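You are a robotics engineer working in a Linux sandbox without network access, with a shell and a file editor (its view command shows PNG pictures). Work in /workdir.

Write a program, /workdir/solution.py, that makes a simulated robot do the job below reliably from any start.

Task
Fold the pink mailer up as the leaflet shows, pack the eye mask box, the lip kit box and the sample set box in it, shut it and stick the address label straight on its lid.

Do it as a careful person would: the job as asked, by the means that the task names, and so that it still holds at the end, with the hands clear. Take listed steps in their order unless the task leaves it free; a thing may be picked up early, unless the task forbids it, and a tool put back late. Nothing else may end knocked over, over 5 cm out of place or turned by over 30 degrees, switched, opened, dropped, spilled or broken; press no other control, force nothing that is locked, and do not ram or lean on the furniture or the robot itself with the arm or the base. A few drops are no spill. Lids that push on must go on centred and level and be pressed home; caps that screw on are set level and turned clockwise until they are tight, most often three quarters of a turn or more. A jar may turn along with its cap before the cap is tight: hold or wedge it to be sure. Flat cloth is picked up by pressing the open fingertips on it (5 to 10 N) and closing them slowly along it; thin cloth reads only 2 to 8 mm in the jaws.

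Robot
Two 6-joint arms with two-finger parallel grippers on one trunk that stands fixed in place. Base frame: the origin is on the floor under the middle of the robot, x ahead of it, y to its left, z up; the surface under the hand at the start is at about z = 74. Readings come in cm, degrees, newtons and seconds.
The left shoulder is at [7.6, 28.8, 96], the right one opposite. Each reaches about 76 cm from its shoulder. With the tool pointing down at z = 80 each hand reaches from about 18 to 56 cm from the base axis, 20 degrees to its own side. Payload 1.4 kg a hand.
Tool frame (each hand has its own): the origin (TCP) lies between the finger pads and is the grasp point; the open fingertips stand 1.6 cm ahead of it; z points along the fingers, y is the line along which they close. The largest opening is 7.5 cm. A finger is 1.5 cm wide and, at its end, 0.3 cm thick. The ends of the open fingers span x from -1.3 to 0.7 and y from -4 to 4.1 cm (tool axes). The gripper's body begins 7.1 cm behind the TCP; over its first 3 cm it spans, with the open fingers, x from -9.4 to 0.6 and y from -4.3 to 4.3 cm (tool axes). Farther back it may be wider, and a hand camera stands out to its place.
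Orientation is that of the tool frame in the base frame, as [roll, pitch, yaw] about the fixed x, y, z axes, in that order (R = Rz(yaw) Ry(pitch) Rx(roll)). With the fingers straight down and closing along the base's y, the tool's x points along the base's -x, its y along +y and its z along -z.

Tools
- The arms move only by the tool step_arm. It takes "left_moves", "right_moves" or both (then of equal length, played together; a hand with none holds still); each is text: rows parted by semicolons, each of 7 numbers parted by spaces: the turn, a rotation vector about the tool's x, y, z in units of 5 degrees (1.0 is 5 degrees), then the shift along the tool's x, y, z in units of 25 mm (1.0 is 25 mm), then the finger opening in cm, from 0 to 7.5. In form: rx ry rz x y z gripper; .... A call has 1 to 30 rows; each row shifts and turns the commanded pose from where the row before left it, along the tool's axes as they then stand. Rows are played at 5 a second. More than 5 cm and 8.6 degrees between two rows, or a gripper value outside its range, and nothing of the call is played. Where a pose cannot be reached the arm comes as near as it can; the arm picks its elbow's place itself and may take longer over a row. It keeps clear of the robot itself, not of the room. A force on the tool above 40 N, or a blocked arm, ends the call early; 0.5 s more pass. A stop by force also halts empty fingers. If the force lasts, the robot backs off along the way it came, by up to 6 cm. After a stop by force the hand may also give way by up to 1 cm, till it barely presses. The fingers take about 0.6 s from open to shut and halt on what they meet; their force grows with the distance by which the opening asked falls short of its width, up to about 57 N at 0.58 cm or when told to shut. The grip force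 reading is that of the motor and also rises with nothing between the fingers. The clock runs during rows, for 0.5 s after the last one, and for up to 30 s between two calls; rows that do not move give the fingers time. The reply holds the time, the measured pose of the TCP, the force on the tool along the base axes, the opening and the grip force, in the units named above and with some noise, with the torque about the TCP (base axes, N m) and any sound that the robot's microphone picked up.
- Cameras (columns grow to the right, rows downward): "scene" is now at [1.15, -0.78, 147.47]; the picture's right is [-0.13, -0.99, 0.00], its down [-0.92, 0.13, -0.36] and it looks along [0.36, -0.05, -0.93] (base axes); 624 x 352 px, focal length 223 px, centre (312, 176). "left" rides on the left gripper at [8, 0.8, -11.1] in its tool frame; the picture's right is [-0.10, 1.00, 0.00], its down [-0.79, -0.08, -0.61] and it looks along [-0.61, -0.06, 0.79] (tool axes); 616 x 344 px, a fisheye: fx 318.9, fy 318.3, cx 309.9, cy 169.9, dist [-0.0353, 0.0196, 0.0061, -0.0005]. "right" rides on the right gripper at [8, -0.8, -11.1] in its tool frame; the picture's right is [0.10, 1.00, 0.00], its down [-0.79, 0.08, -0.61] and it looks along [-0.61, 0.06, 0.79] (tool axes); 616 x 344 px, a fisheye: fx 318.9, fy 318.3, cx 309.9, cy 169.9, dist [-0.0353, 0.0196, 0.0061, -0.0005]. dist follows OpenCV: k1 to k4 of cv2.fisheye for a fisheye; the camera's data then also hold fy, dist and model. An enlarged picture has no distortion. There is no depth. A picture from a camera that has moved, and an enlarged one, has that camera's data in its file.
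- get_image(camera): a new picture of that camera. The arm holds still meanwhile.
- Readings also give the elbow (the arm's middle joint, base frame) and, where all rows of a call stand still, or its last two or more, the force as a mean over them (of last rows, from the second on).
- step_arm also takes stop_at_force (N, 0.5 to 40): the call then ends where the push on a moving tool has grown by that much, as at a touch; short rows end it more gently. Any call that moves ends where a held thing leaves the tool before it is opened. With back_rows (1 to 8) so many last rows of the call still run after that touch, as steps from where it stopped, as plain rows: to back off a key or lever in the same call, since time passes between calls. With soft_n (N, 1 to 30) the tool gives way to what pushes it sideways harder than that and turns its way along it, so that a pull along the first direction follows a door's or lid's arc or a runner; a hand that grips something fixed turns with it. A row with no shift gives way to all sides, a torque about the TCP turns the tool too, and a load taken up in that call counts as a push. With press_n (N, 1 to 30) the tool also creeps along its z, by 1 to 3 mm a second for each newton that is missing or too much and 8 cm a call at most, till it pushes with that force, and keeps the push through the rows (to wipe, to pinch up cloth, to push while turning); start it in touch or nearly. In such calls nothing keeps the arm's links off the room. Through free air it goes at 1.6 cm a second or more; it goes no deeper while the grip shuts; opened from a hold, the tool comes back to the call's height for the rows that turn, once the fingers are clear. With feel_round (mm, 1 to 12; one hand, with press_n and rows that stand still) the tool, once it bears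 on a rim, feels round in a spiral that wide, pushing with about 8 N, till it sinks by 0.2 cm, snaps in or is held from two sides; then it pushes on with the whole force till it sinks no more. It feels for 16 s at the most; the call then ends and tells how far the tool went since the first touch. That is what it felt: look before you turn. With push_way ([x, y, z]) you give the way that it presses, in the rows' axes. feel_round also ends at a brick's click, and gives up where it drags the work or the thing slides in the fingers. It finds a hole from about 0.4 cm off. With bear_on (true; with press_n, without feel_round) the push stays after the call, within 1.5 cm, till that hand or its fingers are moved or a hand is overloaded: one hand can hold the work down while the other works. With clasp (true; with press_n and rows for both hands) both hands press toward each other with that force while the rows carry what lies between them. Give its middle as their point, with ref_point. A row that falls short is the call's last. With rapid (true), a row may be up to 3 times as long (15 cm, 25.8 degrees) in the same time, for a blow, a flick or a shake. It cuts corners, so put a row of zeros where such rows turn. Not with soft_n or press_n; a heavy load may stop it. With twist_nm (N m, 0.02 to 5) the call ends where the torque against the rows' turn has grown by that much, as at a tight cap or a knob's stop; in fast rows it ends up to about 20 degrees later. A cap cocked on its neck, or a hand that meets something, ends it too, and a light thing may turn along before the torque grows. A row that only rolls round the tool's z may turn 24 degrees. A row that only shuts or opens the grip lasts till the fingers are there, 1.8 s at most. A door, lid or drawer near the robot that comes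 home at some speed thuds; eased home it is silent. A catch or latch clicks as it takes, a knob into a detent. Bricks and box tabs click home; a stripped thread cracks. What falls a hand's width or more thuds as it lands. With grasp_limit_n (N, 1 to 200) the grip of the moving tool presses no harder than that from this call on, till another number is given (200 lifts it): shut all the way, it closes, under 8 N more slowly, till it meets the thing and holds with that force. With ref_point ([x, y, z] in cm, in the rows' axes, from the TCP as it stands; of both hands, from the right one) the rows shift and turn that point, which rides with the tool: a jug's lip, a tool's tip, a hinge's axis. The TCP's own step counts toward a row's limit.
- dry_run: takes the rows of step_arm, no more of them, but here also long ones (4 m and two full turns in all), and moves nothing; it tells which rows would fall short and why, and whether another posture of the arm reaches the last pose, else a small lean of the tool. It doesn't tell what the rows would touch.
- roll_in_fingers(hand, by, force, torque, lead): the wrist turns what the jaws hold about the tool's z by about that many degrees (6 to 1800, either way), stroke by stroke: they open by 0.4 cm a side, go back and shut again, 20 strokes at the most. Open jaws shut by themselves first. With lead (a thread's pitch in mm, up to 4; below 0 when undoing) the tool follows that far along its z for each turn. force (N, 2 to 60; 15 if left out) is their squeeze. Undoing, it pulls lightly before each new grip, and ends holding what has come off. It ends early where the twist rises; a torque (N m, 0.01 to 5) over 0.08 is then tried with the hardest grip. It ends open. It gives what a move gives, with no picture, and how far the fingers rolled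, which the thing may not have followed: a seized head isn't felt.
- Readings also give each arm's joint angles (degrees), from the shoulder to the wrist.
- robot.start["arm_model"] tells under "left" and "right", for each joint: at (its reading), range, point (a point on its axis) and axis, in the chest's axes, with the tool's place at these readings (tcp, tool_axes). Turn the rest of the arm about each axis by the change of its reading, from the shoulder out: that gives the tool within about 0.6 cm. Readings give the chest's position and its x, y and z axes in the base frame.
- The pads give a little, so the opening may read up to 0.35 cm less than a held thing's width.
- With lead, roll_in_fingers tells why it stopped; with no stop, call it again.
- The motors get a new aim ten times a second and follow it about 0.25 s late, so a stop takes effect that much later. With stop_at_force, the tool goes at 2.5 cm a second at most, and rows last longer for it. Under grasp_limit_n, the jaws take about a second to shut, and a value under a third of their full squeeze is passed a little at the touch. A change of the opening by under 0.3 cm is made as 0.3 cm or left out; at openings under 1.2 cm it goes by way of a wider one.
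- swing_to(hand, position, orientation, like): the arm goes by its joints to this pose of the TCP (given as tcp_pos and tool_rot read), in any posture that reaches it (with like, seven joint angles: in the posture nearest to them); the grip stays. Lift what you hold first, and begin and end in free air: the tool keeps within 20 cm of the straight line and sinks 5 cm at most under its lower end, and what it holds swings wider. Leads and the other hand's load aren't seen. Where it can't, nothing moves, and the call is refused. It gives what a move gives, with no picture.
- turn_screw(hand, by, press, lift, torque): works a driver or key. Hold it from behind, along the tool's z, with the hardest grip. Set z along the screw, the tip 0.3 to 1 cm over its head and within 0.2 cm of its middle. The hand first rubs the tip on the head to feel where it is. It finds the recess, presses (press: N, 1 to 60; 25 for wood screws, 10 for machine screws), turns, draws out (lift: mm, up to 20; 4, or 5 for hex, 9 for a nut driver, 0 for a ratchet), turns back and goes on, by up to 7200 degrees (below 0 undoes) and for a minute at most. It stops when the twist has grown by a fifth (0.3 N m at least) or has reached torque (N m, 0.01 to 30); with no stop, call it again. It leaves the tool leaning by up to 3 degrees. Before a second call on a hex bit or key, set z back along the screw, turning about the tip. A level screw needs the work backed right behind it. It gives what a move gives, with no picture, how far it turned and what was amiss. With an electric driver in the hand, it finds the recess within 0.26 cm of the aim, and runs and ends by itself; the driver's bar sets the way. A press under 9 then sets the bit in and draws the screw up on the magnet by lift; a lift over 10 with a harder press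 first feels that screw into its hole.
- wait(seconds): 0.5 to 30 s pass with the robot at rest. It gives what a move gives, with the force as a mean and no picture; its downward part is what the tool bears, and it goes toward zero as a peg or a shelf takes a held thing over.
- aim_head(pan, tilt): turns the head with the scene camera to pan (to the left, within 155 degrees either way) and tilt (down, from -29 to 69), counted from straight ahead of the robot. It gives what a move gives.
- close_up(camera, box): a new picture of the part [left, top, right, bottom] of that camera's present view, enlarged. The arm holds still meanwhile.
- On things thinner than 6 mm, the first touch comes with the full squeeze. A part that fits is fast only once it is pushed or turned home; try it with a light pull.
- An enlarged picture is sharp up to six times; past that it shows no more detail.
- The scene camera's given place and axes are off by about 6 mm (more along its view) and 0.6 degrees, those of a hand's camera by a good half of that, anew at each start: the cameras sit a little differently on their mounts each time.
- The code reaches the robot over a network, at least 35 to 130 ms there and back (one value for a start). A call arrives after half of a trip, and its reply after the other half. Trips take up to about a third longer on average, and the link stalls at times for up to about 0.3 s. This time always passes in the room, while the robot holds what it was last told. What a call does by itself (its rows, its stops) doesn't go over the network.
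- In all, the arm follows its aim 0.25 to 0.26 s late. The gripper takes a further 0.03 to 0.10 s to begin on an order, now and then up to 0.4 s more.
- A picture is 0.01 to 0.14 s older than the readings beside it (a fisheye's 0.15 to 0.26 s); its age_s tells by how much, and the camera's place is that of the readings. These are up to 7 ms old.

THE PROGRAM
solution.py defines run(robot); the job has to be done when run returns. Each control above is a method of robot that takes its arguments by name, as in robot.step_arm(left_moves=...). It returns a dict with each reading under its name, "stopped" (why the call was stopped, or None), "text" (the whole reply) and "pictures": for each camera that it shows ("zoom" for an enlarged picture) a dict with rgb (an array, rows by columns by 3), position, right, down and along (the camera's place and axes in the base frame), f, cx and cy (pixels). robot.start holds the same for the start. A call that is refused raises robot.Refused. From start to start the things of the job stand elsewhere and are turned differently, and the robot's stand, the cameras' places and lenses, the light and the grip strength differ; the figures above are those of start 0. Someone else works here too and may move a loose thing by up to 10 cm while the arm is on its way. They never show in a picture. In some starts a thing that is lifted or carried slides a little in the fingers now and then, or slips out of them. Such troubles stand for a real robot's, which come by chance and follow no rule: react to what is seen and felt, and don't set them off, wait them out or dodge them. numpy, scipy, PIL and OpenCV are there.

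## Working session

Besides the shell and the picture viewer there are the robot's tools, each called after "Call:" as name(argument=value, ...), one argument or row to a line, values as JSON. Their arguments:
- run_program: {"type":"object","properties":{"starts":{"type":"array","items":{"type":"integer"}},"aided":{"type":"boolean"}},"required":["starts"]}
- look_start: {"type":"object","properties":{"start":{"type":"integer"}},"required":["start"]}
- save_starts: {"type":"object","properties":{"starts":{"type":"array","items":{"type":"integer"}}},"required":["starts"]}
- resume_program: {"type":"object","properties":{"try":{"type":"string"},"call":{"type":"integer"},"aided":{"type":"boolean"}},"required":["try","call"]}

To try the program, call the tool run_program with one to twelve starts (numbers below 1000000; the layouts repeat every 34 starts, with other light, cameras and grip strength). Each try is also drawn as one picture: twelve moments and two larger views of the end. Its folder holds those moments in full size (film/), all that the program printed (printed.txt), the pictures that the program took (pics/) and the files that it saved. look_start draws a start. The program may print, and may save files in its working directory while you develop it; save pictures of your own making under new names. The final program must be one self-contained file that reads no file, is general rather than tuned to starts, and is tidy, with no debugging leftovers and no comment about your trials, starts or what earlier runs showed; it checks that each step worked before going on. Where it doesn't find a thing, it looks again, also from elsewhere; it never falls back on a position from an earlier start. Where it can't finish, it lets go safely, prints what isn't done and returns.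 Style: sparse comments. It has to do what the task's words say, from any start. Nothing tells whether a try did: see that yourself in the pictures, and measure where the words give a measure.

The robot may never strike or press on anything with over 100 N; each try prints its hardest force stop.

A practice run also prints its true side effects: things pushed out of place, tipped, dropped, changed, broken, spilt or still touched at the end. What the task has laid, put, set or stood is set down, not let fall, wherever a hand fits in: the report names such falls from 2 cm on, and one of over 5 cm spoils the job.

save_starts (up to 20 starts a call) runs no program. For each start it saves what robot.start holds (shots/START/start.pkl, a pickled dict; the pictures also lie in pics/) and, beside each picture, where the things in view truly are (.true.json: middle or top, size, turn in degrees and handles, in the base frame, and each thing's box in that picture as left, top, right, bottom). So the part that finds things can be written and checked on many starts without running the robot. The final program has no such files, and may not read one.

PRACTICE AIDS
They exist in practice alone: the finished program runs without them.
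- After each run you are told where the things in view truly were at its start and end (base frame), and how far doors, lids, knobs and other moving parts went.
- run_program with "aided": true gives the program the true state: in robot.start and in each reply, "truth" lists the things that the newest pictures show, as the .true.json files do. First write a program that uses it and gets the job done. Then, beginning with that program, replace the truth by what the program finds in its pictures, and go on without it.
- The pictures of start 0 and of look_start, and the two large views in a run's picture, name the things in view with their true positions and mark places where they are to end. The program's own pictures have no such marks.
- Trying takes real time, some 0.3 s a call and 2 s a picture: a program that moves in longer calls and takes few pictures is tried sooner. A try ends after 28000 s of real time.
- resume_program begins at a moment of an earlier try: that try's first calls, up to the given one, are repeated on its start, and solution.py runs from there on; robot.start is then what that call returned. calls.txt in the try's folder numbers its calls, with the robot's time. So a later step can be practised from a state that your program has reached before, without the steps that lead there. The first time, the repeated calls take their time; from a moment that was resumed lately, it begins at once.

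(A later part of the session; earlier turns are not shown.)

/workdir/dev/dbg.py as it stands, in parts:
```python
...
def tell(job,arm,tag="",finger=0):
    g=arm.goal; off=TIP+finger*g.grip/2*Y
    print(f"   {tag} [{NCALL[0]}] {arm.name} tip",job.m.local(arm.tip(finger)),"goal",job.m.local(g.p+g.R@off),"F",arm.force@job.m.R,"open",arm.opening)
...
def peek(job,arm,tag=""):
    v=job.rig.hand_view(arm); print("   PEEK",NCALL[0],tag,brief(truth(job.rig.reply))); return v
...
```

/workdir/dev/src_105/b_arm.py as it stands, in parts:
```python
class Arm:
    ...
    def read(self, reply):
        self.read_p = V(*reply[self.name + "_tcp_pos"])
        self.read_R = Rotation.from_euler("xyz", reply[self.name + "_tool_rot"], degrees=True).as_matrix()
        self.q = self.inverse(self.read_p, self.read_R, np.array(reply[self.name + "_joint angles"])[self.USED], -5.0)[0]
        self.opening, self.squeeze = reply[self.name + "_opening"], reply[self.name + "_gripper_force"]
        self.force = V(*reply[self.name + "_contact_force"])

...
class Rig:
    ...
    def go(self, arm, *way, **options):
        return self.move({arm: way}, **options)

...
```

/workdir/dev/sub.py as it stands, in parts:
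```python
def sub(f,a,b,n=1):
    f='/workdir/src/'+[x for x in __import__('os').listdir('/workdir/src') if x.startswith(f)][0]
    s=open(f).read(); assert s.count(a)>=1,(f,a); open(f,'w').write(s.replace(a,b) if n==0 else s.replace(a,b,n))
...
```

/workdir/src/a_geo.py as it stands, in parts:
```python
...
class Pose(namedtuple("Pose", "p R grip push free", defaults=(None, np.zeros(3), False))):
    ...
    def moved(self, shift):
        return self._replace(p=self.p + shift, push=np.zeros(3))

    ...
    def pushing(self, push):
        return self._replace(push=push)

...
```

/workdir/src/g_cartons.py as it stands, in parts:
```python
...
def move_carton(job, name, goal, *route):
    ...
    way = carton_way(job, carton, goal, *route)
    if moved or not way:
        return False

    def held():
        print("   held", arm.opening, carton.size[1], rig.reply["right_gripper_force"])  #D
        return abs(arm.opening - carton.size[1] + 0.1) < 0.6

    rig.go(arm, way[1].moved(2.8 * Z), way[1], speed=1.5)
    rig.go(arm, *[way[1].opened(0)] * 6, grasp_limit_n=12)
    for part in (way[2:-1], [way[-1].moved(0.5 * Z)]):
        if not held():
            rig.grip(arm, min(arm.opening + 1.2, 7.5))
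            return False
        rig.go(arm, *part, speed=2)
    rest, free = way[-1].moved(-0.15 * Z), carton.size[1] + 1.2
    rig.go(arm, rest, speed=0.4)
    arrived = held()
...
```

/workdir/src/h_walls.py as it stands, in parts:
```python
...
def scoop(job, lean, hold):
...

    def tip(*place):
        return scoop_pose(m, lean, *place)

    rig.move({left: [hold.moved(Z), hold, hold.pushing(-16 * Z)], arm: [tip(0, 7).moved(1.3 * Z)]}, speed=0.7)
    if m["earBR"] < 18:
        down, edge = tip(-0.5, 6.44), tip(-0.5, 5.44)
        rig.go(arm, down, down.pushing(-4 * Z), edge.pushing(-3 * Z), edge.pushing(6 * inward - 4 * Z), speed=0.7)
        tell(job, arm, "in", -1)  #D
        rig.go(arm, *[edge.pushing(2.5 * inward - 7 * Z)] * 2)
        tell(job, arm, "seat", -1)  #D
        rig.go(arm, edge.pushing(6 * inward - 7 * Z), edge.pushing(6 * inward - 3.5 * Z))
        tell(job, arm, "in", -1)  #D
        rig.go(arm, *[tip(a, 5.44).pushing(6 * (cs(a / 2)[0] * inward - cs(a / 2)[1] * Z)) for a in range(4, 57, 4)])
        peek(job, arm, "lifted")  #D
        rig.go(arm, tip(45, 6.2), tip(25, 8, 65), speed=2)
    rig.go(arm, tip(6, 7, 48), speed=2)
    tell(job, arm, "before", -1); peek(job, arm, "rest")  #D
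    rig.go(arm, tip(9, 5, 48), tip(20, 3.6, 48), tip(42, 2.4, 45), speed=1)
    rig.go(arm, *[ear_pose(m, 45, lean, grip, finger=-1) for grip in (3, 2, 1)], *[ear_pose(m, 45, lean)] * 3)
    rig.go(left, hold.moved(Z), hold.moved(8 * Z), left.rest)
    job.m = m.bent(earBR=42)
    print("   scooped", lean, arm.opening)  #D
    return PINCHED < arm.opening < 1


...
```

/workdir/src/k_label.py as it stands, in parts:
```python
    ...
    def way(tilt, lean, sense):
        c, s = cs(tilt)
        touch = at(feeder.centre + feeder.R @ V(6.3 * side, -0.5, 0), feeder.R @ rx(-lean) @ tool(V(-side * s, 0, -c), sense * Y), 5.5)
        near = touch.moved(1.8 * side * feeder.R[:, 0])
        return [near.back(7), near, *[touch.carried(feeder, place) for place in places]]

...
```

```bash
cd /workdir && cat > /tmp/ed.py <<'EOF'
exec(open('/workdir/dev/sub.py').read())
sub('h_w','''        tell(job, arm, "in", -1)  #D
        rig.go(arm, *[edge.pushing(2.5 * inward - 7 * Z)] * 2)
        tell(job, arm, "seat", -1)  #D
        rig.go(arm, edge.pushing(6 * inward - 7 * Z), edge.pushing(6 * inward - 3.5 * Z))
        tell(job, arm, "in", -1)  #D
''','''        # Easing off lets the fingertip sink to the table again, so that it bears on the whole edge of the card.
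        rig.go(arm, *[edge.pushing(a * inward - b * Z) for a, b in ((2.5, 7), (2.5, 7), (6, 7), (6, 3.5))])
''')
sub('h_w','''    tell(job, arm, "before", -1); peek(job, arm, "rest")  #D
''','')
sub('g_c','''    rig.go(arm, way[1].moved(2.8 * Z), way[1], speed=1.5)
''','''    rig.go(arm, *[way[1].moved(height * Z) for height in (2.8, 1, 0.5, 0.2, 0)], speed=1.5)
''')
EOF
python /tmp/ed.py; cat src/a_geo.py src/c_view.py src/f_job.py src/z_run.py
```

```text
"""Fold the pink mailer, pack the three boxes, shut it and stick on the label."""
import re
from collections import namedtuple
from contextlib import suppress

import cv2
import numpy as np
from scipy.optimize import minimize
from scipy.spatial.transform import Rotation

TABLE = 74.0
HANDS = ("left", "right")
X, Y, Z = np.eye(3)
TIP = 1.6 * Z
PINCHED, DOUBLE = 0.1, 0.42
STIFF_ELBOW = 154
DOWN = np.diag([-1.0, 1.0, -1.0])


class Failed(Exception):
    """A step of the job could not be done."""


def V(*a):
    return np.array(a, float)


def unit(v):
    return np.asarray(v, float) / np.linalg.norm(v)


def cs(a):
    return np.cos(np.radians(a)), np.sin(np.radians(a))


def wrap(a, period=360.0):
    return (a + period / 2) % period - period / 2


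def turn(v):
    return cv2.Rodrigues(np.radians(np.asarray(v, float)))[0]


def rotvec(R):
    return np.degrees(Rotation.from_matrix(R).as_rotvec())


def rx(a):
    return turn(a * X)


def ry(a):
    return turn(a * Y)


def rz(a):
    return turn(a * Z)


def ori(heading, tilt=0.0, roll=0.0):
    """Fingers tilted from straight down towards the heading, then rolled."""
    return rz(heading) @ ry(-tilt) @ DOWN @ rz(roll)


def bearing(v):
    return float(np.degrees(np.arctan2(v[1], v[0])))


def square_outline(count):
    """Rows of a point and its outward normal, that many on each side of the square from -1 to 1."""
    sides = V(*[(t, k, 0, k) for k in (-1, 1) for t in np.linspace(-0.9, 0.9, count)])
    return np.vstack([sides, sides[:, [1, 0, 3, 2]]])


class Pose(namedtuple("Pose", "p R grip push free", defaults=(None, np.zeros(3), False))):
    """A pose of a hand. push: the force (N) of the fingertips; free: reached by the joints, not in a line."""

    def moved(self, shift):
        return self._replace(p=self.p + shift, push=np.zeros(3))

    def back(self, distance):
        return self.moved(-distance * self.R[:, 2])

    def opened(self, grip):
        return self._replace(grip=grip)

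    def pushing(self, push):
        return self._replace(push=push)

    def freely(self):
        return self._replace(free=True)

    def carried(self, before, after):
        """The pose that rides along with a thing (anything with an R and a centre) from one place to the next."""
        Q = after.R @ before.R.T
        return self._replace(p=after.centre + Q @ (self.p - before.centre), R=Q @ self.R)


Block = namedtuple("Block", "centre R half")


def distance(blocks, points):
    """How far each point lies outside the nearest of the blocks."""
    centres, Rs, halves = (np.array(part) for part in zip(*blocks))
    beyond = np.abs((points - centres[:, None]) @ Rs) - halves[:, None]
    return (np.linalg.norm(np.maximum(beyond, 0), axis=-1) + np.minimum(beyond.max(-1), 0)).min(0)


TRUNK = Block(np.zeros(3), np.eye(3), V(15.5, 42.5, 85.3))


def at(point, R, grip=None, finger=0, push=np.zeros(3)):
    """Pose with a fingertip (finger = +-1) or the middle of both tips at the point."""
    offset = TIP + (finger * grip / 2 * Y if finger else 0)
    return Pose(np.asarray(point, float) - R @ offset, R, grip, push)


def looking_at(point, R, reach):
    """Pose in which a hand's camera shows the point from that far, above the open fingers."""
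    return Pose(point - R @ (V(8, 0, -11.1) + reach * unit(V(-0.42, 0, 0.9))), R, 7.5)


def tool(along, closing):
    """Orientation with the fingers pointing along one direction and the tool's y nearest to the other."""
    z = unit(along)
    x = unit(np.cross(closing, z))
    return np.c_[x, np.cross(z, x), z]


class View:
    """A picture with its camera's corrected pose."""

    def __init__(self, pic, rig, arm=None):
        self.pic, self.rig, self.arm = pic, rig, arm
        self.rgb = cv2.GaussianBlur(pic["rgb"].astype(np.float32), (0, 0), 0.8) + 6
        self.light = np.log(self.rgb[..., 1])
        self.red = np.log(self.rgb[..., 0]) - self.light
        self.blue = np.log(self.rgb[..., 2]) - self.light
        self.size = V(*self.rgb.shape[1::-1])
        self.given = V(*pic["position"]), np.array([pic["right"], pic["down"], pic["along"]], float)
        self.arms = np.vstack([other.outline() for other in rig.arms.values() if other is not arm])
        if arm:
            self.q, self.opening = arm.q, arm.opening
            self.mount = (self.given[0] - arm.read_p) @ arm.read_R, self.given[1] @ arm.read_R
        self.place()

    def pose(self, error):
        if not self.arm:
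            eye, axes = self.given
            return eye + error[:3] @ axes, turn(error[3:]).T @ axes
        p, R = self.arm.true_pose(self.q, error)
        return p + R @ (self.mount[0] + error[12:15]), self.mount[1] @ turn(error[15:]).T @ R.T

    def place(self, error=None, slip=np.zeros(6)):
        """Set the camera's pose from the calibration and a small slip of this one picture."""
        if error is None:
            error = self.arm.error if self.arm else self.rig.head_error
        eye, axes = self.pose(error)
        self.eye, self.axes = eye + slip[:3], axes @ turn(slip[3:]).T

    def pose_jacobian(self, error):
        eye, axes = self.pose(error)
        moved = [self.pose(error + 0.1 * e) for e in np.eye(len(error))]
        return np.array([np.r_[p - eye, rotvec(a.T @ axes)] for p, a in moved]).T / 0.1

    def px(self, points):
        d, pic = (np.asarray(points, float) - self.eye) @ self.axes.T, self.pic
        if pic.get("model") == "fisheye":
            r = np.hypot(d[..., 0], d[..., 1]) + 1e-9
            t = np.arctan2(r, d[..., 2])
            scale = t * np.polyval(np.r_[pic["dist"][::-1], 1], t * t) / r
        else:
            scale = 1 / np.maximum(d[..., 2], 1e-3)
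        return d[..., :2] * scale[..., None] * (pic["f"], pic.get("fy", pic["f"])) + (pic["cx"] - 0.5, pic["cy"] - 0.5)

    def rays(self, px):
        pic = self.pic
        d = (np.asarray(px, float) + 0.5 - (pic["cx"], pic["cy"])) / (pic["f"], pic.get("fy", pic["f"]))
        depth = np.ones(d.shape[:-1])
        if pic.get("model") == "fisheye":
            r = t = np.linalg.norm(d, axis=-1) + 1e-9
            for _ in range(6):
                t = r / np.polyval(np.r_[pic["dist"][::-1], 1], t * t)
            depth = r / np.tan(t)
        return np.concatenate([d, depth[..., None]], -1) @ self.axes

    def on_level(self, px, z):
        rays = self.rays(px)
        return self.eye + rays * ((z - self.eye[2]) / np.minimum(rays[..., 2:], -1e-6))

    def sees(self, points, border=3):
        px = self.px(points)
        ahead = (points - self.eye) @ self.axes[2] > 2
        return ahead & (px > border).all(-1) & (px < self.size - 1 - border).all(-1)

    def hidden(self, points):
        """Which of the points lie behind an arm."""
        sight, out = points - self.eye, np.zeros(points.shape[:-1], bool)
        length = np.linalg.norm(sight, axis=-1)
        for sphere in self.arms:
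            centre = sphere[:3] - self.eye
            along = np.clip(sight @ centre / length, 0, length)
            out |= centre @ centre - along * (2 * sight @ centre / length - along) < sphere[3] ** 2
        return out

    def sample(self, image, px):
        px = px.astype(np.float32)
        return cv2.remap(image, px[..., 0], px[..., 1], cv2.INTER_LINEAR, borderMode=cv2.BORDER_REPLICATE)

    def gradient(self, points, normal):
        """How the picture's coordinate along each normal grows as the point moves."""
        return np.stack([((self.px(points + 0.01 * e) - self.px(points - 0.01 * e)) * normal).sum(-1) / 0.02
                         for e in np.eye(3)], -1)


class Job:
    """The robot and what it knows of the things on the table."""

    def __init__(self, robot):
        self.rig = Rig(robot)
        self.rig.obstacles = self.obstacles
        self.left, self.right = self.rig.left, self.rig.right
        self.m = self.table = self.label = None
        self.wall, self.leaflet, self.cartons = [], [], {}
        self.shift, self.left_y, self.overlap = np.zeros(2), 0.0, 0.45

    def fixtures(self):
        return self.wall + self.leaflet + (self.label.blocks if self.label else [])

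    def things(self):
        return self.fixtures() + [carton.block for carton in self.cartons.values()]

    def obstacles(self):
        return self.things() + (self.m.blocks() if self.m else [])

    def arm(self, side):
        """The arm on that side of the mailer; +1 is its right."""
        return self.right if side > 0 else self.left

    def place(self, x, y, yaw):
        """The mailer at a working place, shifted clear of the things around."""
        return Mailer.lying(*(self.shift + (x, y)), yaw, self.m.angles)

    def park(self, *arms):
        self.rig.move({arm: [arm.rest] for arm in arms})

    def spread_arms(self):
        self.rig.move({arm: [at(V(4, 58 * arm.side, 98), ori(95 * arm.side)).freely()] for arm in (self.left, self.right)})

    def views(self, centre, half):
        """Ever new views of a place: enlarged, past the spread arms, with the head turned, and from the hands."""
        rig = self.rig
        yield rig.scene_view(centre, half)
        self.spread_arms()
        yield rig.scene_view(centre, half)
        for pan in (25, -25, 0):
            rig.call("aim_head", pan=pan, tilt=62)
            yield rig.scene_view()
        arm = self.left if centre[1] > 0 else self.right
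        for offset in ((0, 0), (-8, 12), (-8, -12)):
            spot = V(min(centre[0], 42), centre[1], TABLE + 26) + (*offset, 0)
            pose = at(spot, ori(bearing(spot - arm.points[0]), 20))
            if arm.rate([pose], self.obstacles()) > 2:
                rig.go(arm, pose.freely(), pose)
                yield rig.hand_view(arm)

    def find(self, name, finder, centre, half, enough=0.6):
        for view in self.views(centre, half):
            thing, score = finder(view)
            print("   find", name, round(score, 2))  #D
            if score > enough:
                return thing
        raise Failed(f"the {name} was not found")

    def look(self, free=None, arm=None, shift=1.0, spin=3.0, lift=0.0, half=32):
        """Fit the mailer and its free creases {name: spread} to new pictures; returns how far it has strayed."""
        known, middle = self.m, self.m.rim().mean(0)
        views = [self.rig.scene_view(middle, half)] + ([self.rig.hand_view(arm)] if arm else [])
        fit = fit_creases(views, known, shift, spin, free or {}, lift)
        if fit.share < 0.45:
            views[0] = self.rig.scene_view(middle, 45)
            other = fit_creases(views, Silhouette(views[0], known).best_place(known), 1.5, 4.0, free or {}, lift)
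            fit = other if other.count > 1.25 * fit.count else fit
        self.m = fit.mailer
        seen(self, views, fit, known, free)  #D
        return np.linalg.norm(self.m.centre - known.centre) + abs(wrap(self.m.yaw - known.yaw)) / 6


def map_room(job, view):
    job.table = table = find_table(view)
    job.wall = [Block(table.centre + V(table.half[0] + 5, 0, 30), np.eye(3), V(5, 100, 40))]
    leaflet, share = find_leaflet(view, table)
    if share > 0.5:
        foot = Block(leaflet.centre - 13.3 * Z + 2 * unit(leaflet.R[:, 1] * (1, 1, 0)), rz(bearing(leaflet.R[:, 0])), V(21, 9.7, 0.5))
        job.leaflet = [leaflet, foot]


def calibration_views(job, arm):
    """Pictures of the flat blank from several postures of the arm."""
    m, views = job.m, []
    spots = sorted((m(u, v) for u, v in ((0, 0), (0, 6), (0, 12), (0, 18), (10, 0), (-10, 0))),
                   key=lambda p: np.linalg.norm(p[:2] - (45, 0)))
    for heading, tilt, roll, height in ((15, 10, 0, 15), (75, 12, 0, 10), (45, 30, 55, 9)):
        R = ori(-arm.side * heading, tilt, -arm.side * roll)
        sight = R @ unit(V(-7.4, 0, 12.7))
        poses = (at(p + sight * height / sight[2], R, 7.5) for p in spots)
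        pose = next((pose for pose in poses if arm.rate([pose], job.things(), arm.other.aim) > 0.5), None)
        if pose:
            job.rig.go(arm, pose.freely(), pose)
            views.append(job.rig.hand_view(arm))
    job.park(arm)
    return views


def recast(job, view):
    """Correct the places that were found before the scene camera was calibrated."""
    things = [job.label, *job.cartons.values()]
    pixels = [view.px(thing.centre) for thing in things]
    view.place()
    job.label, *cartons = (thing._replace(centre=view.on_level(px, thing.centre[2])) for thing, px in zip(things, pixels))
    job.cartons = {carton.name: carton for carton in cartons}
    map_room(job, view)


def survey(job):
    """Find everything on the table and calibrate the arms and the cameras against the flat blank."""
    rig = job.rig
    job.spread_arms()
    rig.call("aim_head", pan=0, tilt=62)
    whole = rig.scene_view()
    map_room(job, whole)
    job.label = job.find("address label", find_label, V(38, 42, TABLE + Label.HEIGHT), 34)
    for name in Carton.KINDS:
        locate_carton(job, name)
    job.m = job.find("mailer", find_blank, V(40, 5, TABLE), 60)
    for _ in range(3):
        job.look(shift=1.5, spin=4.0, half=42)
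        views = [rig.scene_view(), rig.scene_view(job.m(0, 7), 42)]
        priors = {None: (np.zeros(6), np.diag(rig.HEAD_SPREAD ** -2.0))}
        for arm in (job.right, job.left):
            own = calibration_views(job, arm)
            priors[arm] = calibrate_camera(arm, own)
            views += own
        # All pictures must show the blank at one place.
        if job.look(half=42) < 0.6:
            fit = fit_mailer(views, job.m, priors=priors)
            print("   calibrated", round(fit.share, 2), len(views), job.left.error[:6], job.right.error[:6])  #D
            if fit.share > 0.4:
                job.m = fit.mailer
                recast(job, whole)
                return
        rig.head_error, job.left.error, job.right.error = np.zeros(6), *np.zeros((2, len(Arm.SPREAD)))
        job.spread_arms()
    raise Failed("the cameras do not agree on the mailer's place")


def let_go(job):
    """Lower a shut hand till it touches, then open both hands and take them out of the way."""
    trouble = (Failed, job.rig.robot.Refused)
    for arm in (job.left, job.right):
        with suppress(*trouble):
            if arm.grip < PINCHED:
                job.rig.go(arm, arm.pose.opened(0).moved((TABLE + 1 - arm.tip()[2]) * Z), speed=0.5, stop_at_force=10)
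        with suppress(*trouble):
            release(job, arm, opening=min(arm.opening + 2.5, 7.5))
        with suppress(*trouble):
            job.park(arm)


def run(robot):
    job = Job(robot)
    to_do = {
        "fold the mailer": (survey, choose_places, clear_cartons, fetch_blank, crease_back_wall, raise_front_wall,
                            clamp_walls, left_side, right_side),
        "pack the boxes": (pack,),
        "shut the lid": (fold_wings, tuck_in),
        "stick on the label": (stick_label,),
    }
    try:
        for name in list(to_do):
            for step in to_do[name]:
                step(job)
            del to_do[name]
    except (Failed, robot.Refused) as reason:
        let_go(job)
        print(f"Stopped: {reason}. Not done: {', '.join(to_do)}.")
    else:
        print("The mailer is folded, packed, shut and labelled.")
```

```bash
cd /workdir && cat src/e_hlabel.py src/k_label.py
```

```text
class Label(namedtuple("Label", "centre R")):
    """The address label; its own y runs from the end that overhangs the feeder to the other."""
    HALF = V(3.5, 4.75)
    HEIGHT, PINCH = 7.5, -3.55

    def __call__(self, x, y, z=0.0):
        return self.centre + self.R @ V(x, y, z)

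    def raised(self, angle, y):
        """With its near end turned up about the line across it at y."""
        R = self.R @ rx(-angle)
        return Label(self(0, y) - R @ V(0, y, 0), R)

    def carried(self, before, after):
        return Label(*Pose(*self).carried(before, after)[:2])

    @property
    def blocks(self):
        """The feeder and the label on it."""
        return [Block(self(0, 3.55, -self.HEIGHT / 2), self.R, V(6, 5.9, self.HEIGHT / 2)),
                Block(self.centre, self.R, V(*self.HALF, 0.1))]


def find_label(view):
    """Coarse pose of the white label on its dark feeder, and how well (up to 1) it matches."""
    plan = Plan(view, TABLE + Label.HEIGHT, (2, 72), (12, 78), 0.4)
    light = table_colour(view)[2]
    bright = cv2.morphologyEx(plan.light, cv2.MORPH_CLOSE, np.ones((3, 3), np.uint8))
    seen = plan.seen & ~view.hidden(plan.points)
    white = np.clip((bright - cv2.medianBlur(np.uint8(40 * bright), 51) / 40) / 0.15, 0.5, 1) * (seen & (bright > light - 0.3))
    white, dark = np.float32(white), np.float32(seen & (plan.light < light - 0.5))
    grid = np.stack(np.meshgrid(*[np.arange(-11.2, 11.3, 0.4)] * 2), -1)
    best = (-np.inf,)
    for yaw in range(-180, 180, 5):
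        own = grid @ rz(yaw)[:2, :2]
        beyond = (np.abs(own) - Label.HALF).max(-1)
        parts = ((white, beyond < -0.3), (dark, (beyond > 0.4) & (np.abs(own - (0, 3.55)).max(-1) < 5.6)),
                 (seen - dark, (np.abs(own[..., 0]) > 6.6) & (np.abs(own[..., 0]) < 8) & (np.abs(own[..., 1] - 3.5) < 5)))
        shares = [cv2.matchTemplate(image, (shape / shape.sum()).astype(np.float32), cv2.TM_CCORR) for image, shape in parts]
        _, score, _, cell = cv2.minMaxLoc(shares[0] * shares[1] * np.minimum(0.6 + shares[2], 1))
        best = max(best, (score, *(plan.xy(cell) + 11.2), yaw))
    return Label(V(*best[1:3], TABLE + Label.HEIGHT), rz(best[3])), best[0]


def trace_label(view, white, start, rise, droop):
    """Fit the label to its outline in an image of whiteness: the label and the share of the outline found."""
    own = square_outline(16)
    rim, outward = np.c_[own[:, :2] * Label.HALF, 0 * own[:, 0]], np.c_[own[:, 2:], 0 * own[:, 0]]
    label, x, info = start, np.zeros(5), np.diag(V(2, 2, rise, 8, droop) ** -2.0)
    for reach in (1.2, 0.9, 0.6, 0.3):
        steps = np.arange(-reach - 0.3, reach + 1.31, 0.05)
        points = label.centre + (rim[:, None] + steps[:, None] * outward[:, None]) @ label.R.T
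        # Closing wipes out the print.
        line = cv2.morphologyEx(view.sample(white, view.px(points)), cv2.MORPH_CLOSE, np.ones((1, 19), np.uint8))[:, :-20]
        inside, outside, slope = line[:, :-12], line[:, 12:], line[:, 4:-8] - line[:, 8:-4]
        edge = (inside > np.percentile(line[:, :4], 70) - 0.3) & (inside - outside > 0.12)
        score = np.where(edge, slope, 0) * np.exp(-0.5 * (steps[6:-26] / reach) ** 2)
        found = (score.max(1) > 0.04) & view.sees(points[:, -21])
        if found.sum() < 8:
            return start, 0.0
        offset = steps[6 + score.argmax(1)][found]
        sight = rim + (label.centre - view.eye) @ label.R
        parallax = -(outward * sight).sum(1) / sight[:, 2]
        J = np.c_[outward[:, :2], parallax, np.radians(np.cross(rim, outward)[:, 2]),
                  np.radians(Label.PINCH - rim[:, 1]) * parallax][found]
        step = np.zeros(5)
        for _ in range(6):
            weight = 100 / (1 + ((offset - J @ step) / (0.4 * reach)) ** 2) ** 2
            step = np.linalg.solve(J.T @ (J * weight[:, None]) + info, J.T @ (weight * offset) - info @ x)
        x += step
        label = Label(start(*x[:3]), start.R @ rz(x[3])).raised(x[4], Label.PINCH)
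    label_droop[0] = x  #D
    return label, (np.abs(offset - J @ step) < 0.2).mean() * found.mean()


def fit_label(view, start, rise=0.05, droop=0.1):
    """The best fit of the label from several places round the start."""
    white = np.log(view.rgb.min(-1)) - 1.5 * view.red
    fits = [trace_label(view, white, Label(start(x, y), start.R), rise, droop) for x in (0, -1.2, 1.2) for y in (0, -1, 1)]
    return max(fits, key=lambda fit: fit[1] - 0.07 * apart(fit[0], start, 8))


def label_pose(label, lean, sense):
    """A pinch of the label's near end; the sense tells which finger is uppermost."""
    c, s = cs(lean)
    return at(label(0, Label.PINCH), tool(label.R @ V(s, c, 0), sense * label.R[:, 2]), 0)


def peel_way(label, slope, lean, sense):
    """Poses that bring one finger under the label's end, turn that up to the slope, pinch it and peel it off."""
    held = label.raised(slope, -2.2)
    pinch, wide = label_pose(held, lean, sense), np.interp(slope, (40, 70), (4, 6.5))

    def under(share, grip, gap=0.0):
        edge = label.raised(share * slope, -2.2)(0, -4.75)
        return at(edge + held.R @ V(0, 1.25, -gap), pinch.R, grip, -sense)

    near = under(0, wide, 0.9)
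    return [near.back(5).moved(3 * Z), near.back(2.5), near, under(0, wide), under(0.5, wide), under(0.9, 2), pinch,
            *[pinch.moved(label.R @ V(0, 0.15 * up, up)) for up in (2, 5, 9)]]


def label_place(m):
    return Label(m(2.0, 0.1, 6.55), m.R)


def lay_way(goal, pinch, held):
    """Poses that lay the held label on its place, far end first."""
    def hand(chord, slope):
        R, pinched = goal.R @ rx(-slope), goal.raised(chord, 4.75)(0, Label.PINCH + 0.004 * abs(slope - chord))
        return pinch.carried(held, Label(pinched - Label.PINCH * R[:, 1], R))

    hover = hand(38, 38).moved(2 * Z)
    return [hover.moved(4 * Z), hover, hand(42, 38), hand(32, 38), hand(22, 38), hand(13, 36), hand(7, 35)]


def clasp_pose(m, side, off=0.0):
    return at(m(side * (9.5 + off), 0, 3.2), side_tool(m, side, 28, 28), 0, push=-3 * side * (off == 0) * m.R[:, 0])


def plan_label(job, spare):
    """The pinch (slope, lean, sense) and the place of the mailer that leave the left hand most room, or None."""
    arm, label, fixtures = job.left, job.label, job.fixtures()
    places = [Mailer.lying(x, y, yaw, job.m.angles) for yaw in (-70, -85, -100, -115, -130) for x, y in ((42, -2), (47, 0))]
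    places = [job.m] + [m for m in places if arm.rate([clasp_pose(m, -1, 3).moved(7 * Z), clasp_pose(m, -1)], fixtures) > 2]

    def room(way, blocks, floor=0.2):
        least = arm.rate(way, blocks, floor=floor)
        return min(least, 2.0) if least > floor else -np.inf

    def peeling(slope, lean, sense):
        return room(peel_way(label, slope, lean, sense), job.obstacles(), spare) - abs(slope - 40) / 25

    def laying(m, lean, sense):
        way = lay_way(label_place(m), label_pose(label, lean, sense), label)
        way = [way[0], way[-1], way[-1].moved(-2.5 * m.R[:, 1])]
        return room(way, fixtures + m.blocks("lid")) - (m is not job.m) * (0.4 + apart(m, job.m) / 30)

    best = (-np.inf,)
    for lean, sense in [(sense * lean, sense) for lean in (0, 12, -12, 24, -24, 36, 48, 60, 70) for sense in (1, -1)]:
        score, slope = max((peeling(slope, lean, sense), slope) for slope in (15, 28, 40, 50, 60, 68))
        score -= (lean / 60) ** 2
        if score + 2 > best[0]:
            more, k = max((laying(m, lean, sense), k) for k, m in enumerate(places))
            best = max(best, (score + more, (slope, lean, sense), k))
    if best[0] == -np.inf:
        return None
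    print("   plan", round(best[0], 1), best[1], places[best[2]].t[:2], round(places[best[2]].yaw))  #D
    return best[1], places[best[2]]


def shift_box(job, goal):
    """Slide the shut mailer to the goal between the fingertips of both hands."""
    def both(way, **options):
        job.rig.move({job.arm(side): way(side) for side in (-1, 1)}, **options)

    m = job.m
    both(lambda k: [clasp_pose(m, k, 3).moved(7 * Z).freely(), clasp_pose(m, k, 2), clasp_pose(m, k)], speed=2)
    both(lambda k: [clasp_pose(place, k) for place in drag_places(m, goal)], speed=1.5, together=True)
    job.m = goal
    both(lambda k: [clasp_pose(goal, k, 2), clasp_pose(goal, k, 3).moved(7 * Z), job.arm(k).rest])
    job.look(shift=2, spin=6, half=24)


def slide_feeder(job, shift, swing):
    """Slide and turn the feeder with both fingertips on its side, pushing no harder than it takes."""
    rig, arm, feeder = job.rig, job.left, job.label.blocks[0]
    side = -np.sign(shift @ feeder.R[:, 0])
    places = [Block(feeder.centre + t * shift, rz(t * swing) @ feeder.R, None) for t in np.linspace(0, 1, 13)]

    def way(tilt, lean, sense):
        c, s = cs(tilt)
        touch = at(feeder.centre + feeder.R @ V(6.3 * side, -0.5, 0), feeder.R @ rx(-lean) @ tool(V(-side * s, 0, -c), sense * Y), 5.5)
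        near = touch.moved(1.8 * side * feeder.R[:, 0])
        return [near.back(7), near, *[touch.carried(feeder, place) for place in places]]

    def room(poses):
        return min(arm.rate(poses, job.leaflet + job.m.blocks()), 1.5)

    best = max((way(tilt, lean, sense) for tilt in (30, 20) for lean in (0, 10, 20, 30) for sense in (1, -1)), key=room)
    print("   slide", shift, room(best))  #D
    if room(best) < 0 or not on_table(job, places[-1].centre, 7):
        return
    rig.go(arm, best[0].freely(), best[1], speed=1.5)
    force = 2.0
    for pose in best[2:]:
        while force < 20:
            rig.go(arm, pose.pushing(force * unit(shift)), speed=0.5)
            print("   nudge", force, arm.tip() - pose.p - pose.R @ TIP, arm.force)  #D
            if (pose.p + pose.R @ TIP - arm.tip()) @ unit(shift) < 0.7:
                break
            force += 1
    rig.go(arm, arm.pose, arm.pose.back(8), arm.rest)


def take_label(job, grasp, place):
    """Peel the label off its feeder: the left hand's pinch and where the label lies in it, or None if that missed."""
    rig, arm = job.rig, job.left
    if place is not job.m:
        shift_box(job, place)
    label = job.label
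    for k in range(2):
        pose = peel_way(label, *grasp)[k]
        rig.go(arm, *[pose.freely()][k:], pose, pose)
        view = rig.hand_view(arm)
        label, share = fit_label(view, label, 0.5)
        lseen(job, view, label, share)  #D
        if share < 0.4 or apart(label, job.label, 8) > 3:
            rig.go(arm, pose.back(3).moved(4 * Z), arm.rest)
            return None
    way = peel_way(label, *grasp)
    rig.go(arm, *way[1:6], speed=0.8)
    peek(job, arm, "under")  #D
    rig.go(arm, *[way[6]] * 5, grasp_limit_n=20)
    carried = arm.pose.opened(0), label.raised(grasp[0], -2.2)
    rig.go(arm, *way[7:], speed=1)
    view = rig.hand_view(arm)
    left_behind, share = fit_label(view, label, 0.3)
    lseen(job, view, left_behind, share)  #D
    if share > 0.5 and apart(left_behind, label, 8) < 1.5:
        job.park(arm)
        return None
    return carried


def label_in_hand(job, pinch, held):
    """Correct the label's place in the left hand by a look from the right one. Its free end droops a little."""
    rig, m, now = job.rig, job.m, job.left.pose.opened(0)
    Q = now.R @ pinch.R.T
    expected = Label(now.p + Q @ (held.centre - pinch.p), Q @ held.R).raised(4, Label.PINCH)
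    for reach, angles in [(reach, angles) for reach in (24, 28) for angles in ((75, 15, -60), (75, 15, -30), (100, 30, -30))]:
        pose = looking_at(expected.centre, ori(*angles), reach)
        if job.right.rate([pose], job.obstacles(), job.left.aim) < 1:
            continue
        rig.go(job.right, pose.freely(), pose, pose)
        view = rig.hand_view(job.right)
        box = fit_mailer([view], m, 0.5, 1.5).mailer
        label, share = fit_label(view, expected.carried(m, box), 0.2, 3)
        lseen(job, view, label, share, expected.carried(m, box)); print("   box", (box.t - m.t) @ m.R, box.yaw - m.yaw)  #D
        if share > 0.45:
            return now, label.carried(box, m).raised(-4, Label.PINCH)
    return pinch, held


def lay_label(job, carried):
    """Lay the label on the lid, slide the left hand off it while the right one holds it, and press it on all along."""
    rig, left, right = job.rig, job.left, job.right
    job.look(half=24)
    goal = label_place(job.m)
    above = lay_way(goal, *carried)[0]
    rig.go(left, above.freely(), above, speed=2)
    for _ in range(2):
        rig.go(left, *[lay_way(goal, *carried)[1]] * 2, speed=1.5)
        carried = label_in_hand(job, *carried)
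    rig.go(left, *lay_way(goal, *carried)[1:], speed=0.7)

    def dab(y):
        pose = at(goal(0.8, y), ori(job.m.yaw + 178, 32), 0)
        return [pose.moved(1.2 * Z), *[pose.pushing(-7 * Z)] * 2, pose.moved(1.2 * Z)]

    over, press = dab(1)[:2]
    rig.go(right, over.moved(5 * Z + 3 * goal.R[:, 0]).freely(), over, press, speed=1.5)
    see(job, "laid", (0, 0, 7), 16)  #D
    rig.grip(left, 1.2)
    rig.go(left, left.goal.moved(-2.5 * goal.R[:, 1]), speed=0.6)
    rig.go(left, left.goal.moved(goal.R @ V(-1, -1.5, 1.5)), left.goal.moved(goal.R @ V(-8, -3, 6)), left.rest)
    rig.go(right, over, *[pose for y in (2.1, 3.2, 4.2, 0, -1.1, -2.2, -3.2, -4.2) for pose in dab(y)], over.moved(6 * Z), right.rest)


def label_is_on(job):
    job.look(dict(lid=4), half=24)
    view = job.rig.scene_view(label_place(job.m).centre, 16)
    label, share = fit_label(view, label_place(job.m))
    lseen(job, view, label, share, label_place(job.m))  #D
    if share > 0.5 and (abs(wrap(bearing(label.R[:, 0]) - job.m.yaw)) > 8 or abs(job.m.local(label.centre)[1]) > 1.5):
        raise Failed("the label does not lie straight within the lid")
    return share > 0.5


def stick_label(job):
    """Where the label points too closely at the trunk, its feeder is slid aside for the peeling and put back."""
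    home = None
    for attempt in range(5):
        job.label = job.find("address label", find_label, job.label.centre, 30, 0.72)
        job.park(job.left, job.right)
        plan = plan_label(job, 0.2 if home is not None else 2.0 if attempt else 1.4)
        if not plan and home is None:
            home = job.label.blocks[0].centre
            slide_feeder(job, V(2, 8.5, 0), -10)
        carried = plan and take_label(job, *plan)
        if carried:
            lay_label(job, carried)
            if label_is_on(job):
                if home is not None and np.linalg.norm(home - job.label.blocks[0].centre) > 3:
                    slide_feeder(job, 0.85 * (home - job.label.blocks[0].centre), 0)
                return
    raise Failed("the label could not be taken")
```

```bash
cd /workdir && cat dev/final.sh; grep -nE '.{121,}' src/*.py | grep -v '#D' | grep -v y_run | cut -d: -f1,2 | tr '\n' ' '; cat src/i_sides.py src/j_lid.py
```

```text
#!/bin/bash
cd /workdir; cat src/[a-x]_*.py src/z_run.py | grep -v '#D$' > solution.py; python -m pyflakes solution.py 2>/dev/null; python -c "import solution" && wc solution.py; grep -nE "\b(see|peek|lseen|seen|tell|spy|brief|truth|NCALL|label_droop)\(|#D" solution.py
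src/b_arm.py:147 src/b_arm.py:212 src/b_arm.py:305 src/d_model.py:135 src/d_model.py:144 src/e_fit.py:95 src/e_fit.py:146 src/e_fit.py:200 src/e_fit.py:243 src/e_hlabel.py:30 src/e_hlabel.py:38 src/e_hlabel.py:39 src/e_hlabel.py:54 src/e_hlabel.py:79 src/e_iroom.py:13 src/e_iroom.py:27 src/f_job.py:33 src/f_job.py:79 src/f_job.py:105 src/g_cartons.py:22 src/g_cartons.py:34 src/g_cartons.py:40 src/h_walls.py:139 src/h_walls.py:237 src/h_walls.py:267 src/h_walls.py:275 src/h_walls.py:313 src/i_sides.py:46 src/i_sides.py:70 src/j_lid.py:76 src/j_lid.py:101 src/k_label.py:42 src/k_label.py:43 src/k_label.py:91 src/k_label.py:149 src/k_label.py:185 def carry_box(job, arm, x, y, yaw, free, press=5):
    """Carry the mailer by the pinch that the arm has on it and press it on the table; False if it has strayed."""
    m, pose = job.m, arm.pose.opened(0)
    goal = Mailer.lying(x, y, yaw, m.angles)
    there = pose.carried(m, goal)
    job.rig.go(arm, pose.moved(1.5 * Z), there.moved(1.5 * Z), there.pushing(-press * Z), speed=1.5)
    job.m = goal
    return job.look(free) < 2.8


def flap_pose(m, side, u, z, grip, tilt, lean):
    """The inner fingertip at that place in the middle of a side flap."""
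    return at(m(side * u, -0.3, z), side_tool(m, side, tilt, lean), grip, side)


def flap_approach(m, side):
    under = flap_pose(m, side, 20, 1.8, 0, 52, 10)
    return [under.moved(4.0 * side * m.R[:, 0] + height * Z) for height in (8, 1.5)] + [under]


def side_pose(m, side, grip, tilt=0, height=1.5):
    """A pinch of the folded side wall from above."""
    return at(m(side * 8.95, -0.3, height), side_tool(m, side, tilt, 25), grip)


def roll_side(job, side):
    """Roll a side flap over the ears and squeeze it till its tabs click into the floor; False if they do not."""
    rig, m, arm, end = job.rig, job.m, job.arm(side), "LR"[side > 0]
    holder, hold = arm.other, arm.other.goal
    aside = at(hold.p + hold.R @ TIP, turn(-5 * side * m.R[:, 1]) @ hold.R, 0, push=hold.push)
    above, *under = flap_approach(m, side)

    def poses(*places):
        return [flap_pose(m, side, *place) for place in places]

    rig.move({holder: [aside.moved(4 * Z)], arm: [above.freely()]}, speed=1.5)
    rig.go(arm, *under)
    see(job, "lifted")  #D
    rig.move({holder: [hold], arm: poses((19.2, 4.2, 0, 52, 12))}, speed=1.0, together=True)
    see(job, "under")  #D
    over = poses((17.1, 7.7, 0, 52, 14), (13.7, 10.2, 1, 52, 16), (10.2, 11, 4, 52, 18), (7.8, 10.4, 6.5, 54, 20),
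                 (6.5, 8.8, 7, 56, 20), (6.5, 7.2, 6.6, 58, 20), (6.9, 6, 6, 60, 20))
    rig.go(arm, *over[:-1], over[-1].pushing(-5 * Z), speed=1.5)
    peek(job, arm, "pressed")  #D
    clicks = rig.clicks
    for pose in poses((5.6, 5.2, 6, 40, 22), (5, 3.8, 5.6, 20, 24), (5.6, 2.4, 4.4, 5, 25), (6.6, 1.7, 3.2, 0, 25), (7.9, 1.6, 1.6, 0, 25)):
        rig.go(arm, pose, speed=1.0, spin=5)
    peek(job, arm, "low")  #D
    for _ in range(4):
        rig.go(arm, *[side_pose(m, side, 0)] * 3, grasp_limit_n=200)
        print("   squeezed", arm.opening)  #D
        if not DOUBLE < arm.opening < 2.5:
            break
        rig.move({arm: [side_pose(m, side, 0, -11).pushing(-9 * Z)], holder: [aside]}, spin=3, together=True)
        rig.go(arm, side_pose(m, side, 1.5, -11), side_pose(m, side, 2.2, -11))
        rig.move({arm: [side_pose(m, side, 2.2)], holder: [hold]}, together=True)
        peek(job, arm, "open")  #D
        if rig.clicks > clicks:
            job.m = m.bent(**{"outer" + end: 90, "top" + end: 85, "inner" + end: 95})
            return True
    release(job, arm, opening=5, back=10)
    job.m = m.bent(**{"outer" + end: 45, "top" + end: 45, "inner" + end: 20})
    job.park(arm)
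    job.look({"outer" + end: 13, "top" + end: 13, "inner" + end: 8})
    return False


def left_side(job):
    for _ in range(6):
        if carry_box(job, job.right, 39, job.left_y, -88, dict(front=13, back=4, lid=1)) and min(job.m["front"], job.m["back"]) > 81:
            fold_ears(job, -1, 85, (6, 20))
            if walls_upright(job) and roll_side(job, -1):
                return
        if not walls_upright(job):
            regain_walls(job)
            clamp_walls(job)
    raise Failed("the left wall did not click home")


def hold_left_wall(job):
    for _ in range(3):
        pinch = side_pose(job.m, -1, 0, height=2.5)
        if job.left.opening > 2.5:
            job.rig.go(job.left, pinch.opened(3).back(8).freely())
        job.rig.go(job.left, pinch.opened(3), *[pinch] * 3, speed=2)
        print("   left wall", job.left.opening)  #D
        if DOUBLE < job.left.opening < 1.4:
            return
        release(job, job.left, opening=4, back=9)
        job.park(job.left)
        job.look(dict(front=2, back=4, lid=1), shift=2, spin=6)
    raise Failed("the left wall was missed")


def right_side(job):
    hold_left_wall(job)
    release(job, job.right, back=9)
    job.park(job.right)
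    job.look(dict(front=2, back=4, lid=1))
    for _ in range(4):
        if job.left.opening < DOUBLE:
            release(job, job.left, opening=4, back=9)
            job.look(dict(front=2, back=4, lid=1), shift=2, spin=6)
            hold_left_wall(job)
        carry_box(job, job.left, 39, 3, -92, dict(front=2, back=4, lid=1, earBR=8, earFR=8))
        fold_ears(job, 1, 80)
        if job.left.opening > DOUBLE and roll_side(job, 1):
            release(job, job.left, job.right, back=9)
            job.park(job.left, job.right)
            job.look(dict(front=1, back=4, lid=2, wingL=4, wingR=6, tuck=2))
            return
    raise Failed("the right wall did not click home")


WING_PINCH = {1: (5.0, 2.6, 12), -1: (6.8, 3.6, 30)}


def lid_pose(m, side, height, depth, lean, grip, off=0.0):
    """Fingers in the lid's plane, coming from that side and leaning towards its crease."""
    R, (c, s) = m.frame("lid"), cs(lean)
    point = m.on("lid", side * (8.18 - depth), 12.19 + height, CARD / 2 + off)
    return at(point, tool(R @ V(-side * c, -s, 0), side * R[:, 2]), grip)


def wing_pinch(m, side, grip=0):
    return lid_pose(m, side, *WING_PINCH[side], grip, 0.35)


def wing_way(m, side):
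    """Poses in which one finger pushes a wing right round, while the other passes behind the lid."""
    pinch, name = wing_pinch(m, side, 1.8), "wing" + "LR"[side > 0]

    def tip(angle, grip=7.5, radius=3.8):
        bent = m.bent(**{name: angle})
        push = np.interp(angle, (-20, 20, 120, 155), (0, 2, 2, 0)) * bent.frame(name)[:, 2]
        return at(bent.on(name, side * (8.18 + radius), 12.69 + WING_PINCH[side][0], -0.3), pinch.R, grip, side, push)

    return [tip(-40).back(5).freely(), *map(tip, range(-40, 141, 20)), tip(155, 7.5, 4.0), tip(160, 2.4, 3.8), pinch]


def tuck_pose(m, lid, tuck, grip=None):
    """The left hand astride the tuck flap's crease, one fingertip on the lid and one on the flap."""
    m, (c, s) = m.bent(lid=lid, tuck=tuck), cs(20)
    a, b = m.on("lid", -3, 19.64, 0), m.on("tuck", -3, 27.64, 0)
    R = tool(c * np.cross(m.R[:, 0], unit(b - a)) + s * m.R[:, 0], a - b)
    return at(a, R, grip or np.linalg.norm(b - a), 1)


def hold_lid(job):
    rig, arm = job.rig, job.right
    for _ in range(3):
        wide = lid_pose(job.m, 1, 7, 2.6, 30, 5, -0.3)
        rig.go(arm, wide.back(11).freely(), wide.back(7))
        if job.look(dict(back=1, lid=3, wingL=4, wingR=6, tuck=2)) > 2.5:
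            continue
        rig.go(arm, lid_pose(job.m, 1, 7, 2.6, 30, 5, -0.3), lid_pose(job.m, 1, 7, 2.6, 30, 2.5))
        if rig.grip(arm, 0) > PINCHED:
            return
        release(job, arm, opening=5, back=11)
    raise Failed("the lid was missed")


def fold_wing(job, side):
    """Fold a wing of the lid and pinch it flat, while the other hand holds the lid."""
    rig, arm, name = job.rig, job.arm(side), "wing" + "LR"[side > 0]
    rig.go(arm.other, arm.other.goal.pushing(-6 * Z))
    for _ in range(3):
        way = wing_way(job.m, side)
        rig.go(arm, *way[:2])
        rig.go(arm, *way[2:], speed=1.5)
        rig.grip(arm, 0, 30)
        print("   wing", side, arm.opening)  #D
        peek(job, arm, "pinched")  #D
        if arm.opening > DOUBLE:
            job.m = job.m.bent(**{name: 170})
            return
        release(job, arm, opening=4, back=8)
        job.m = job.m.bent(**{name: 40})
        job.look({"lid": 3, name: 20})
    raise Failed("a wing of the lid could not be folded")


def fold_wings(job):
    """Crease both wings; ends with the right one pinched against the lid."""
    def room(m):
        least = min(job.arm(side).rate(wing_way(m, side)[:3], job.fixtures()) for side in (-1, 1))
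        return min(least, 2.5) - apart(m, job.m) / 10

    hold_lid(job)
    places = [Mailer.lying(x, y, yaw, job.m.angles) for x in (36, 37.5, 39) for y in (0, 2, 4) for yaw in (-91, -87, -83)]
    place = max([job.m, *places], key=room)
    print("   plan wings", place.t[:2], round(place.yaw), round(room(place), 1))  #D
    if place is not job.m:
        carry_box(job, job.right, *place.t[:2], place.yaw, dict(lid=3), 0)
    fold_wing(job, -1)
    release(job, job.right, opening=4, back=10)
    fold_wing(job, 1)
    job.rig.call("wait", seconds=2)
    release(job, job.left, opening=4, back=9)
    job.m = job.m.bent(wingL=103)
    job.park(job.left)


def lower_lid(job):
    """Fold the tuck flap with the left hand and lower the lid by its wing till the flap is behind the front wall."""
    rig, left, right = job.rig, job.left, job.right
    job.look(dict(lid=5, tuck=2 + job.m["tuck"] / 8, wingL=8), half=24)
    lid = job.m["lid"] + 2
    m, (along, behind, _) = job.m.bent(lid=lid), job.m.R.T
    astride, hold = tuck_pose(m, lid, 118), right.goal.pushing(-behind - 2 * Z)

    def tip(angle, force=2.4, grip=7.5):
        bent = m.bent(tuck=angle)
        return at(bent.on("tuck", -3, 23.64 + np.interp(angle, (50, 114), (4.8, 4.0)), -0.1),
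                  turn(along * np.interp(angle, (0, 90), (-25, 0))) @ astride.R, grip, -1, force * bent.frame("tuck")[:, 2])

    def lowered(angle):
        hinge = m.on("lid", 0, 12.19)
        return hold.carried(Block(hinge, np.eye(3), None), Block(hinge, turn(along * (angle - lid)), None))

    rig.go(left, tip(-30, 0).back(5).freely(), tip(-30, 0))
    rig.go(left, tip(-10, 0), *map(tip, range(0, 46, 15)), speed=1)
    rig.move({left: [*map(tip, range(60, 106, 15)), tip(114, 2.4, astride.grip + 0.6)], right: [hold]}, speed=1)
    rig.go(left, astride.pushing(1.5 * behind), speed=1)
    peek(job, left, "astride")  #D
    rig.move({left: [tuck_pose(m, angle, 118).pushing(1.5 * behind) for angle in (56, 61, 66, 68)],
              right: [lowered(angle) for angle in (57, 63, 69, 73)]}, speed=0.5, spin=3, together=True)
    peek(job, left, "low")  #D
    job.m = m.bent(lid=69, tuck=100)
    rig.go(left, left.goal.back(3), left.goal.back(6), left.rest, speed=1.5)
    peek(job, right, "in")  #D
    job.look(dict(lid=4), half=24)
    if shows_front_rim(job):
        return True
    rig.go(right, *[lowered(angle) for angle in (66, 59, lid)], speed=1, spin=4)
    job.m = job.m.bent(lid=lid - 2, tuck=64)
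    return False


def shows_front_rim(job):
    """Whether the cut top edge of the front wall is in sight, so that the tuck flap does not lie over it."""
    m = job.m
    view = job.rig.scene_view(m(0, -3, 6), 20)
    rim = np.array([[m(u, v - 5.9, 6.37) for u in np.r_[-6:-1.9:0.25, 2:6.1:0.25]] for v in np.linspace(-0.6, 0.6, 9)])
    share = view.sample(Silhouette(view, m).dashes, view.px(rim)).mean(1).max()
    print("   rim", NCALL[0], round(share, 2), brief(truth(job.rig.reply)))  #D
    return share > 0.3


def lid_press(m, angle, force=0.0):
    """The left hand with one fingertip on the lid by its crease and the other nearer its front."""
    m, (c, s) = m.bent(lid=angle), cs(30)
    a, b, inward = m.on("lid", -4, 13.6, 0), m.on("lid", -2.3, 20.2, 0), m.frame("lid")[:, 2]
    R = tool(c * inward + s * np.cross(inward, unit(a - b)), a - b)
    return at(a, R, np.linalg.norm(a - b), 1, force * unit(inward - Z))


def lid_is_shut(job):
    """Whether the right hand's camera shows no card just above the walls."""
    rig, m = job.rig, job.m
    pose = looking_at(m(0, -2, 7), side_tool(m, 1, 55, 0), 28)
    rig.go(job.right, pose.freely(), pose)
    view = rig.hand_view(job.right)
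    m = fit_mailer([view], m, 0.5, 1.5).mailer
    above = m.t + np.mgrid[-7.5:0:0.5, -4.5:-2:0.5, 8:9.1:0.5].reshape(3, -1).T @ m.R.T
    above = above[m.first_hit(view.eye, above - 0.6 * Z)[0] < 0]
    share = (view.sample(view.red, view.px(above)[None]) > 0.25).mean() if len(above) else 0
    print("   lid", NCALL[0], len(above), round(share, 2), brief(truth(job.rig.reply)))  #D
    job.park(job.right)
    return share < 0.5


def tuck_in(job):
    """Lower the lid with its wings and tuck flap inside the walls, and press it shut."""
    rig, left, right, first = job.rig, job.left, job.right, job.m
    m = Mailer.lying(42, 7, -76, first.angles)
    rig.go(right, *[wing_pinch(first.towards(m, t), 1).moved(0.8 * Z) for t in (0, 0.5, 1)],
           *[wing_pinch(m.bent(lid=a), 1) for a in (0, 10, 20, 30, 40, 52)], speed=1.5, spin=5)
    job.m = m.bent(lid=49)
    if not any(lower_lid(job) for _ in range(3)):
        raise Failed("the tuck flap did not go in")
    m, hold = job.m, lid_press(job.m, 66)
    rig.go(left, hold.back(6).freely(), hold.back(1), lid_press(m, 66, 8), speed=1)
    peek(job, left, "held")  #D
    loose = right.goal.moved(-0.6 * right.goal.R[:, 1]).opened(1.9)
    rig.go(right, *[loose] * 3, loose.back(5), speed=0.8)
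    peek(job, left, "free")  #D
    job.park(right)
    for seconds in (3, 20):
        rig.go(left, *[lid_press(m, angle, 8) for angle in range(int(job.m["lid"]) + 3, 97, 3)], speed=0.7, spin=3)
        peek(job, left, "pressed")  #D
        rig.call("wait", seconds=seconds)
        rig.go(left, lid_press(m, 90).back(1.5), lid_press(m, 90).back(7), left.rest, speed=2)
        job.m = m.bent(lid=90, tuck=90, wingL=100, wingR=100)
        job.look(shift=2, spin=6, half=24)
        if lid_is_shut(job) and shows_front_rim(job):
            return
        m = job.m = job.m.bent(lid=68)
        rig.go(left, lid_press(m, 68).back(6).freely(), lid_press(m, 68), speed=1)
    raise Failed("the lid did not stay shut")
```

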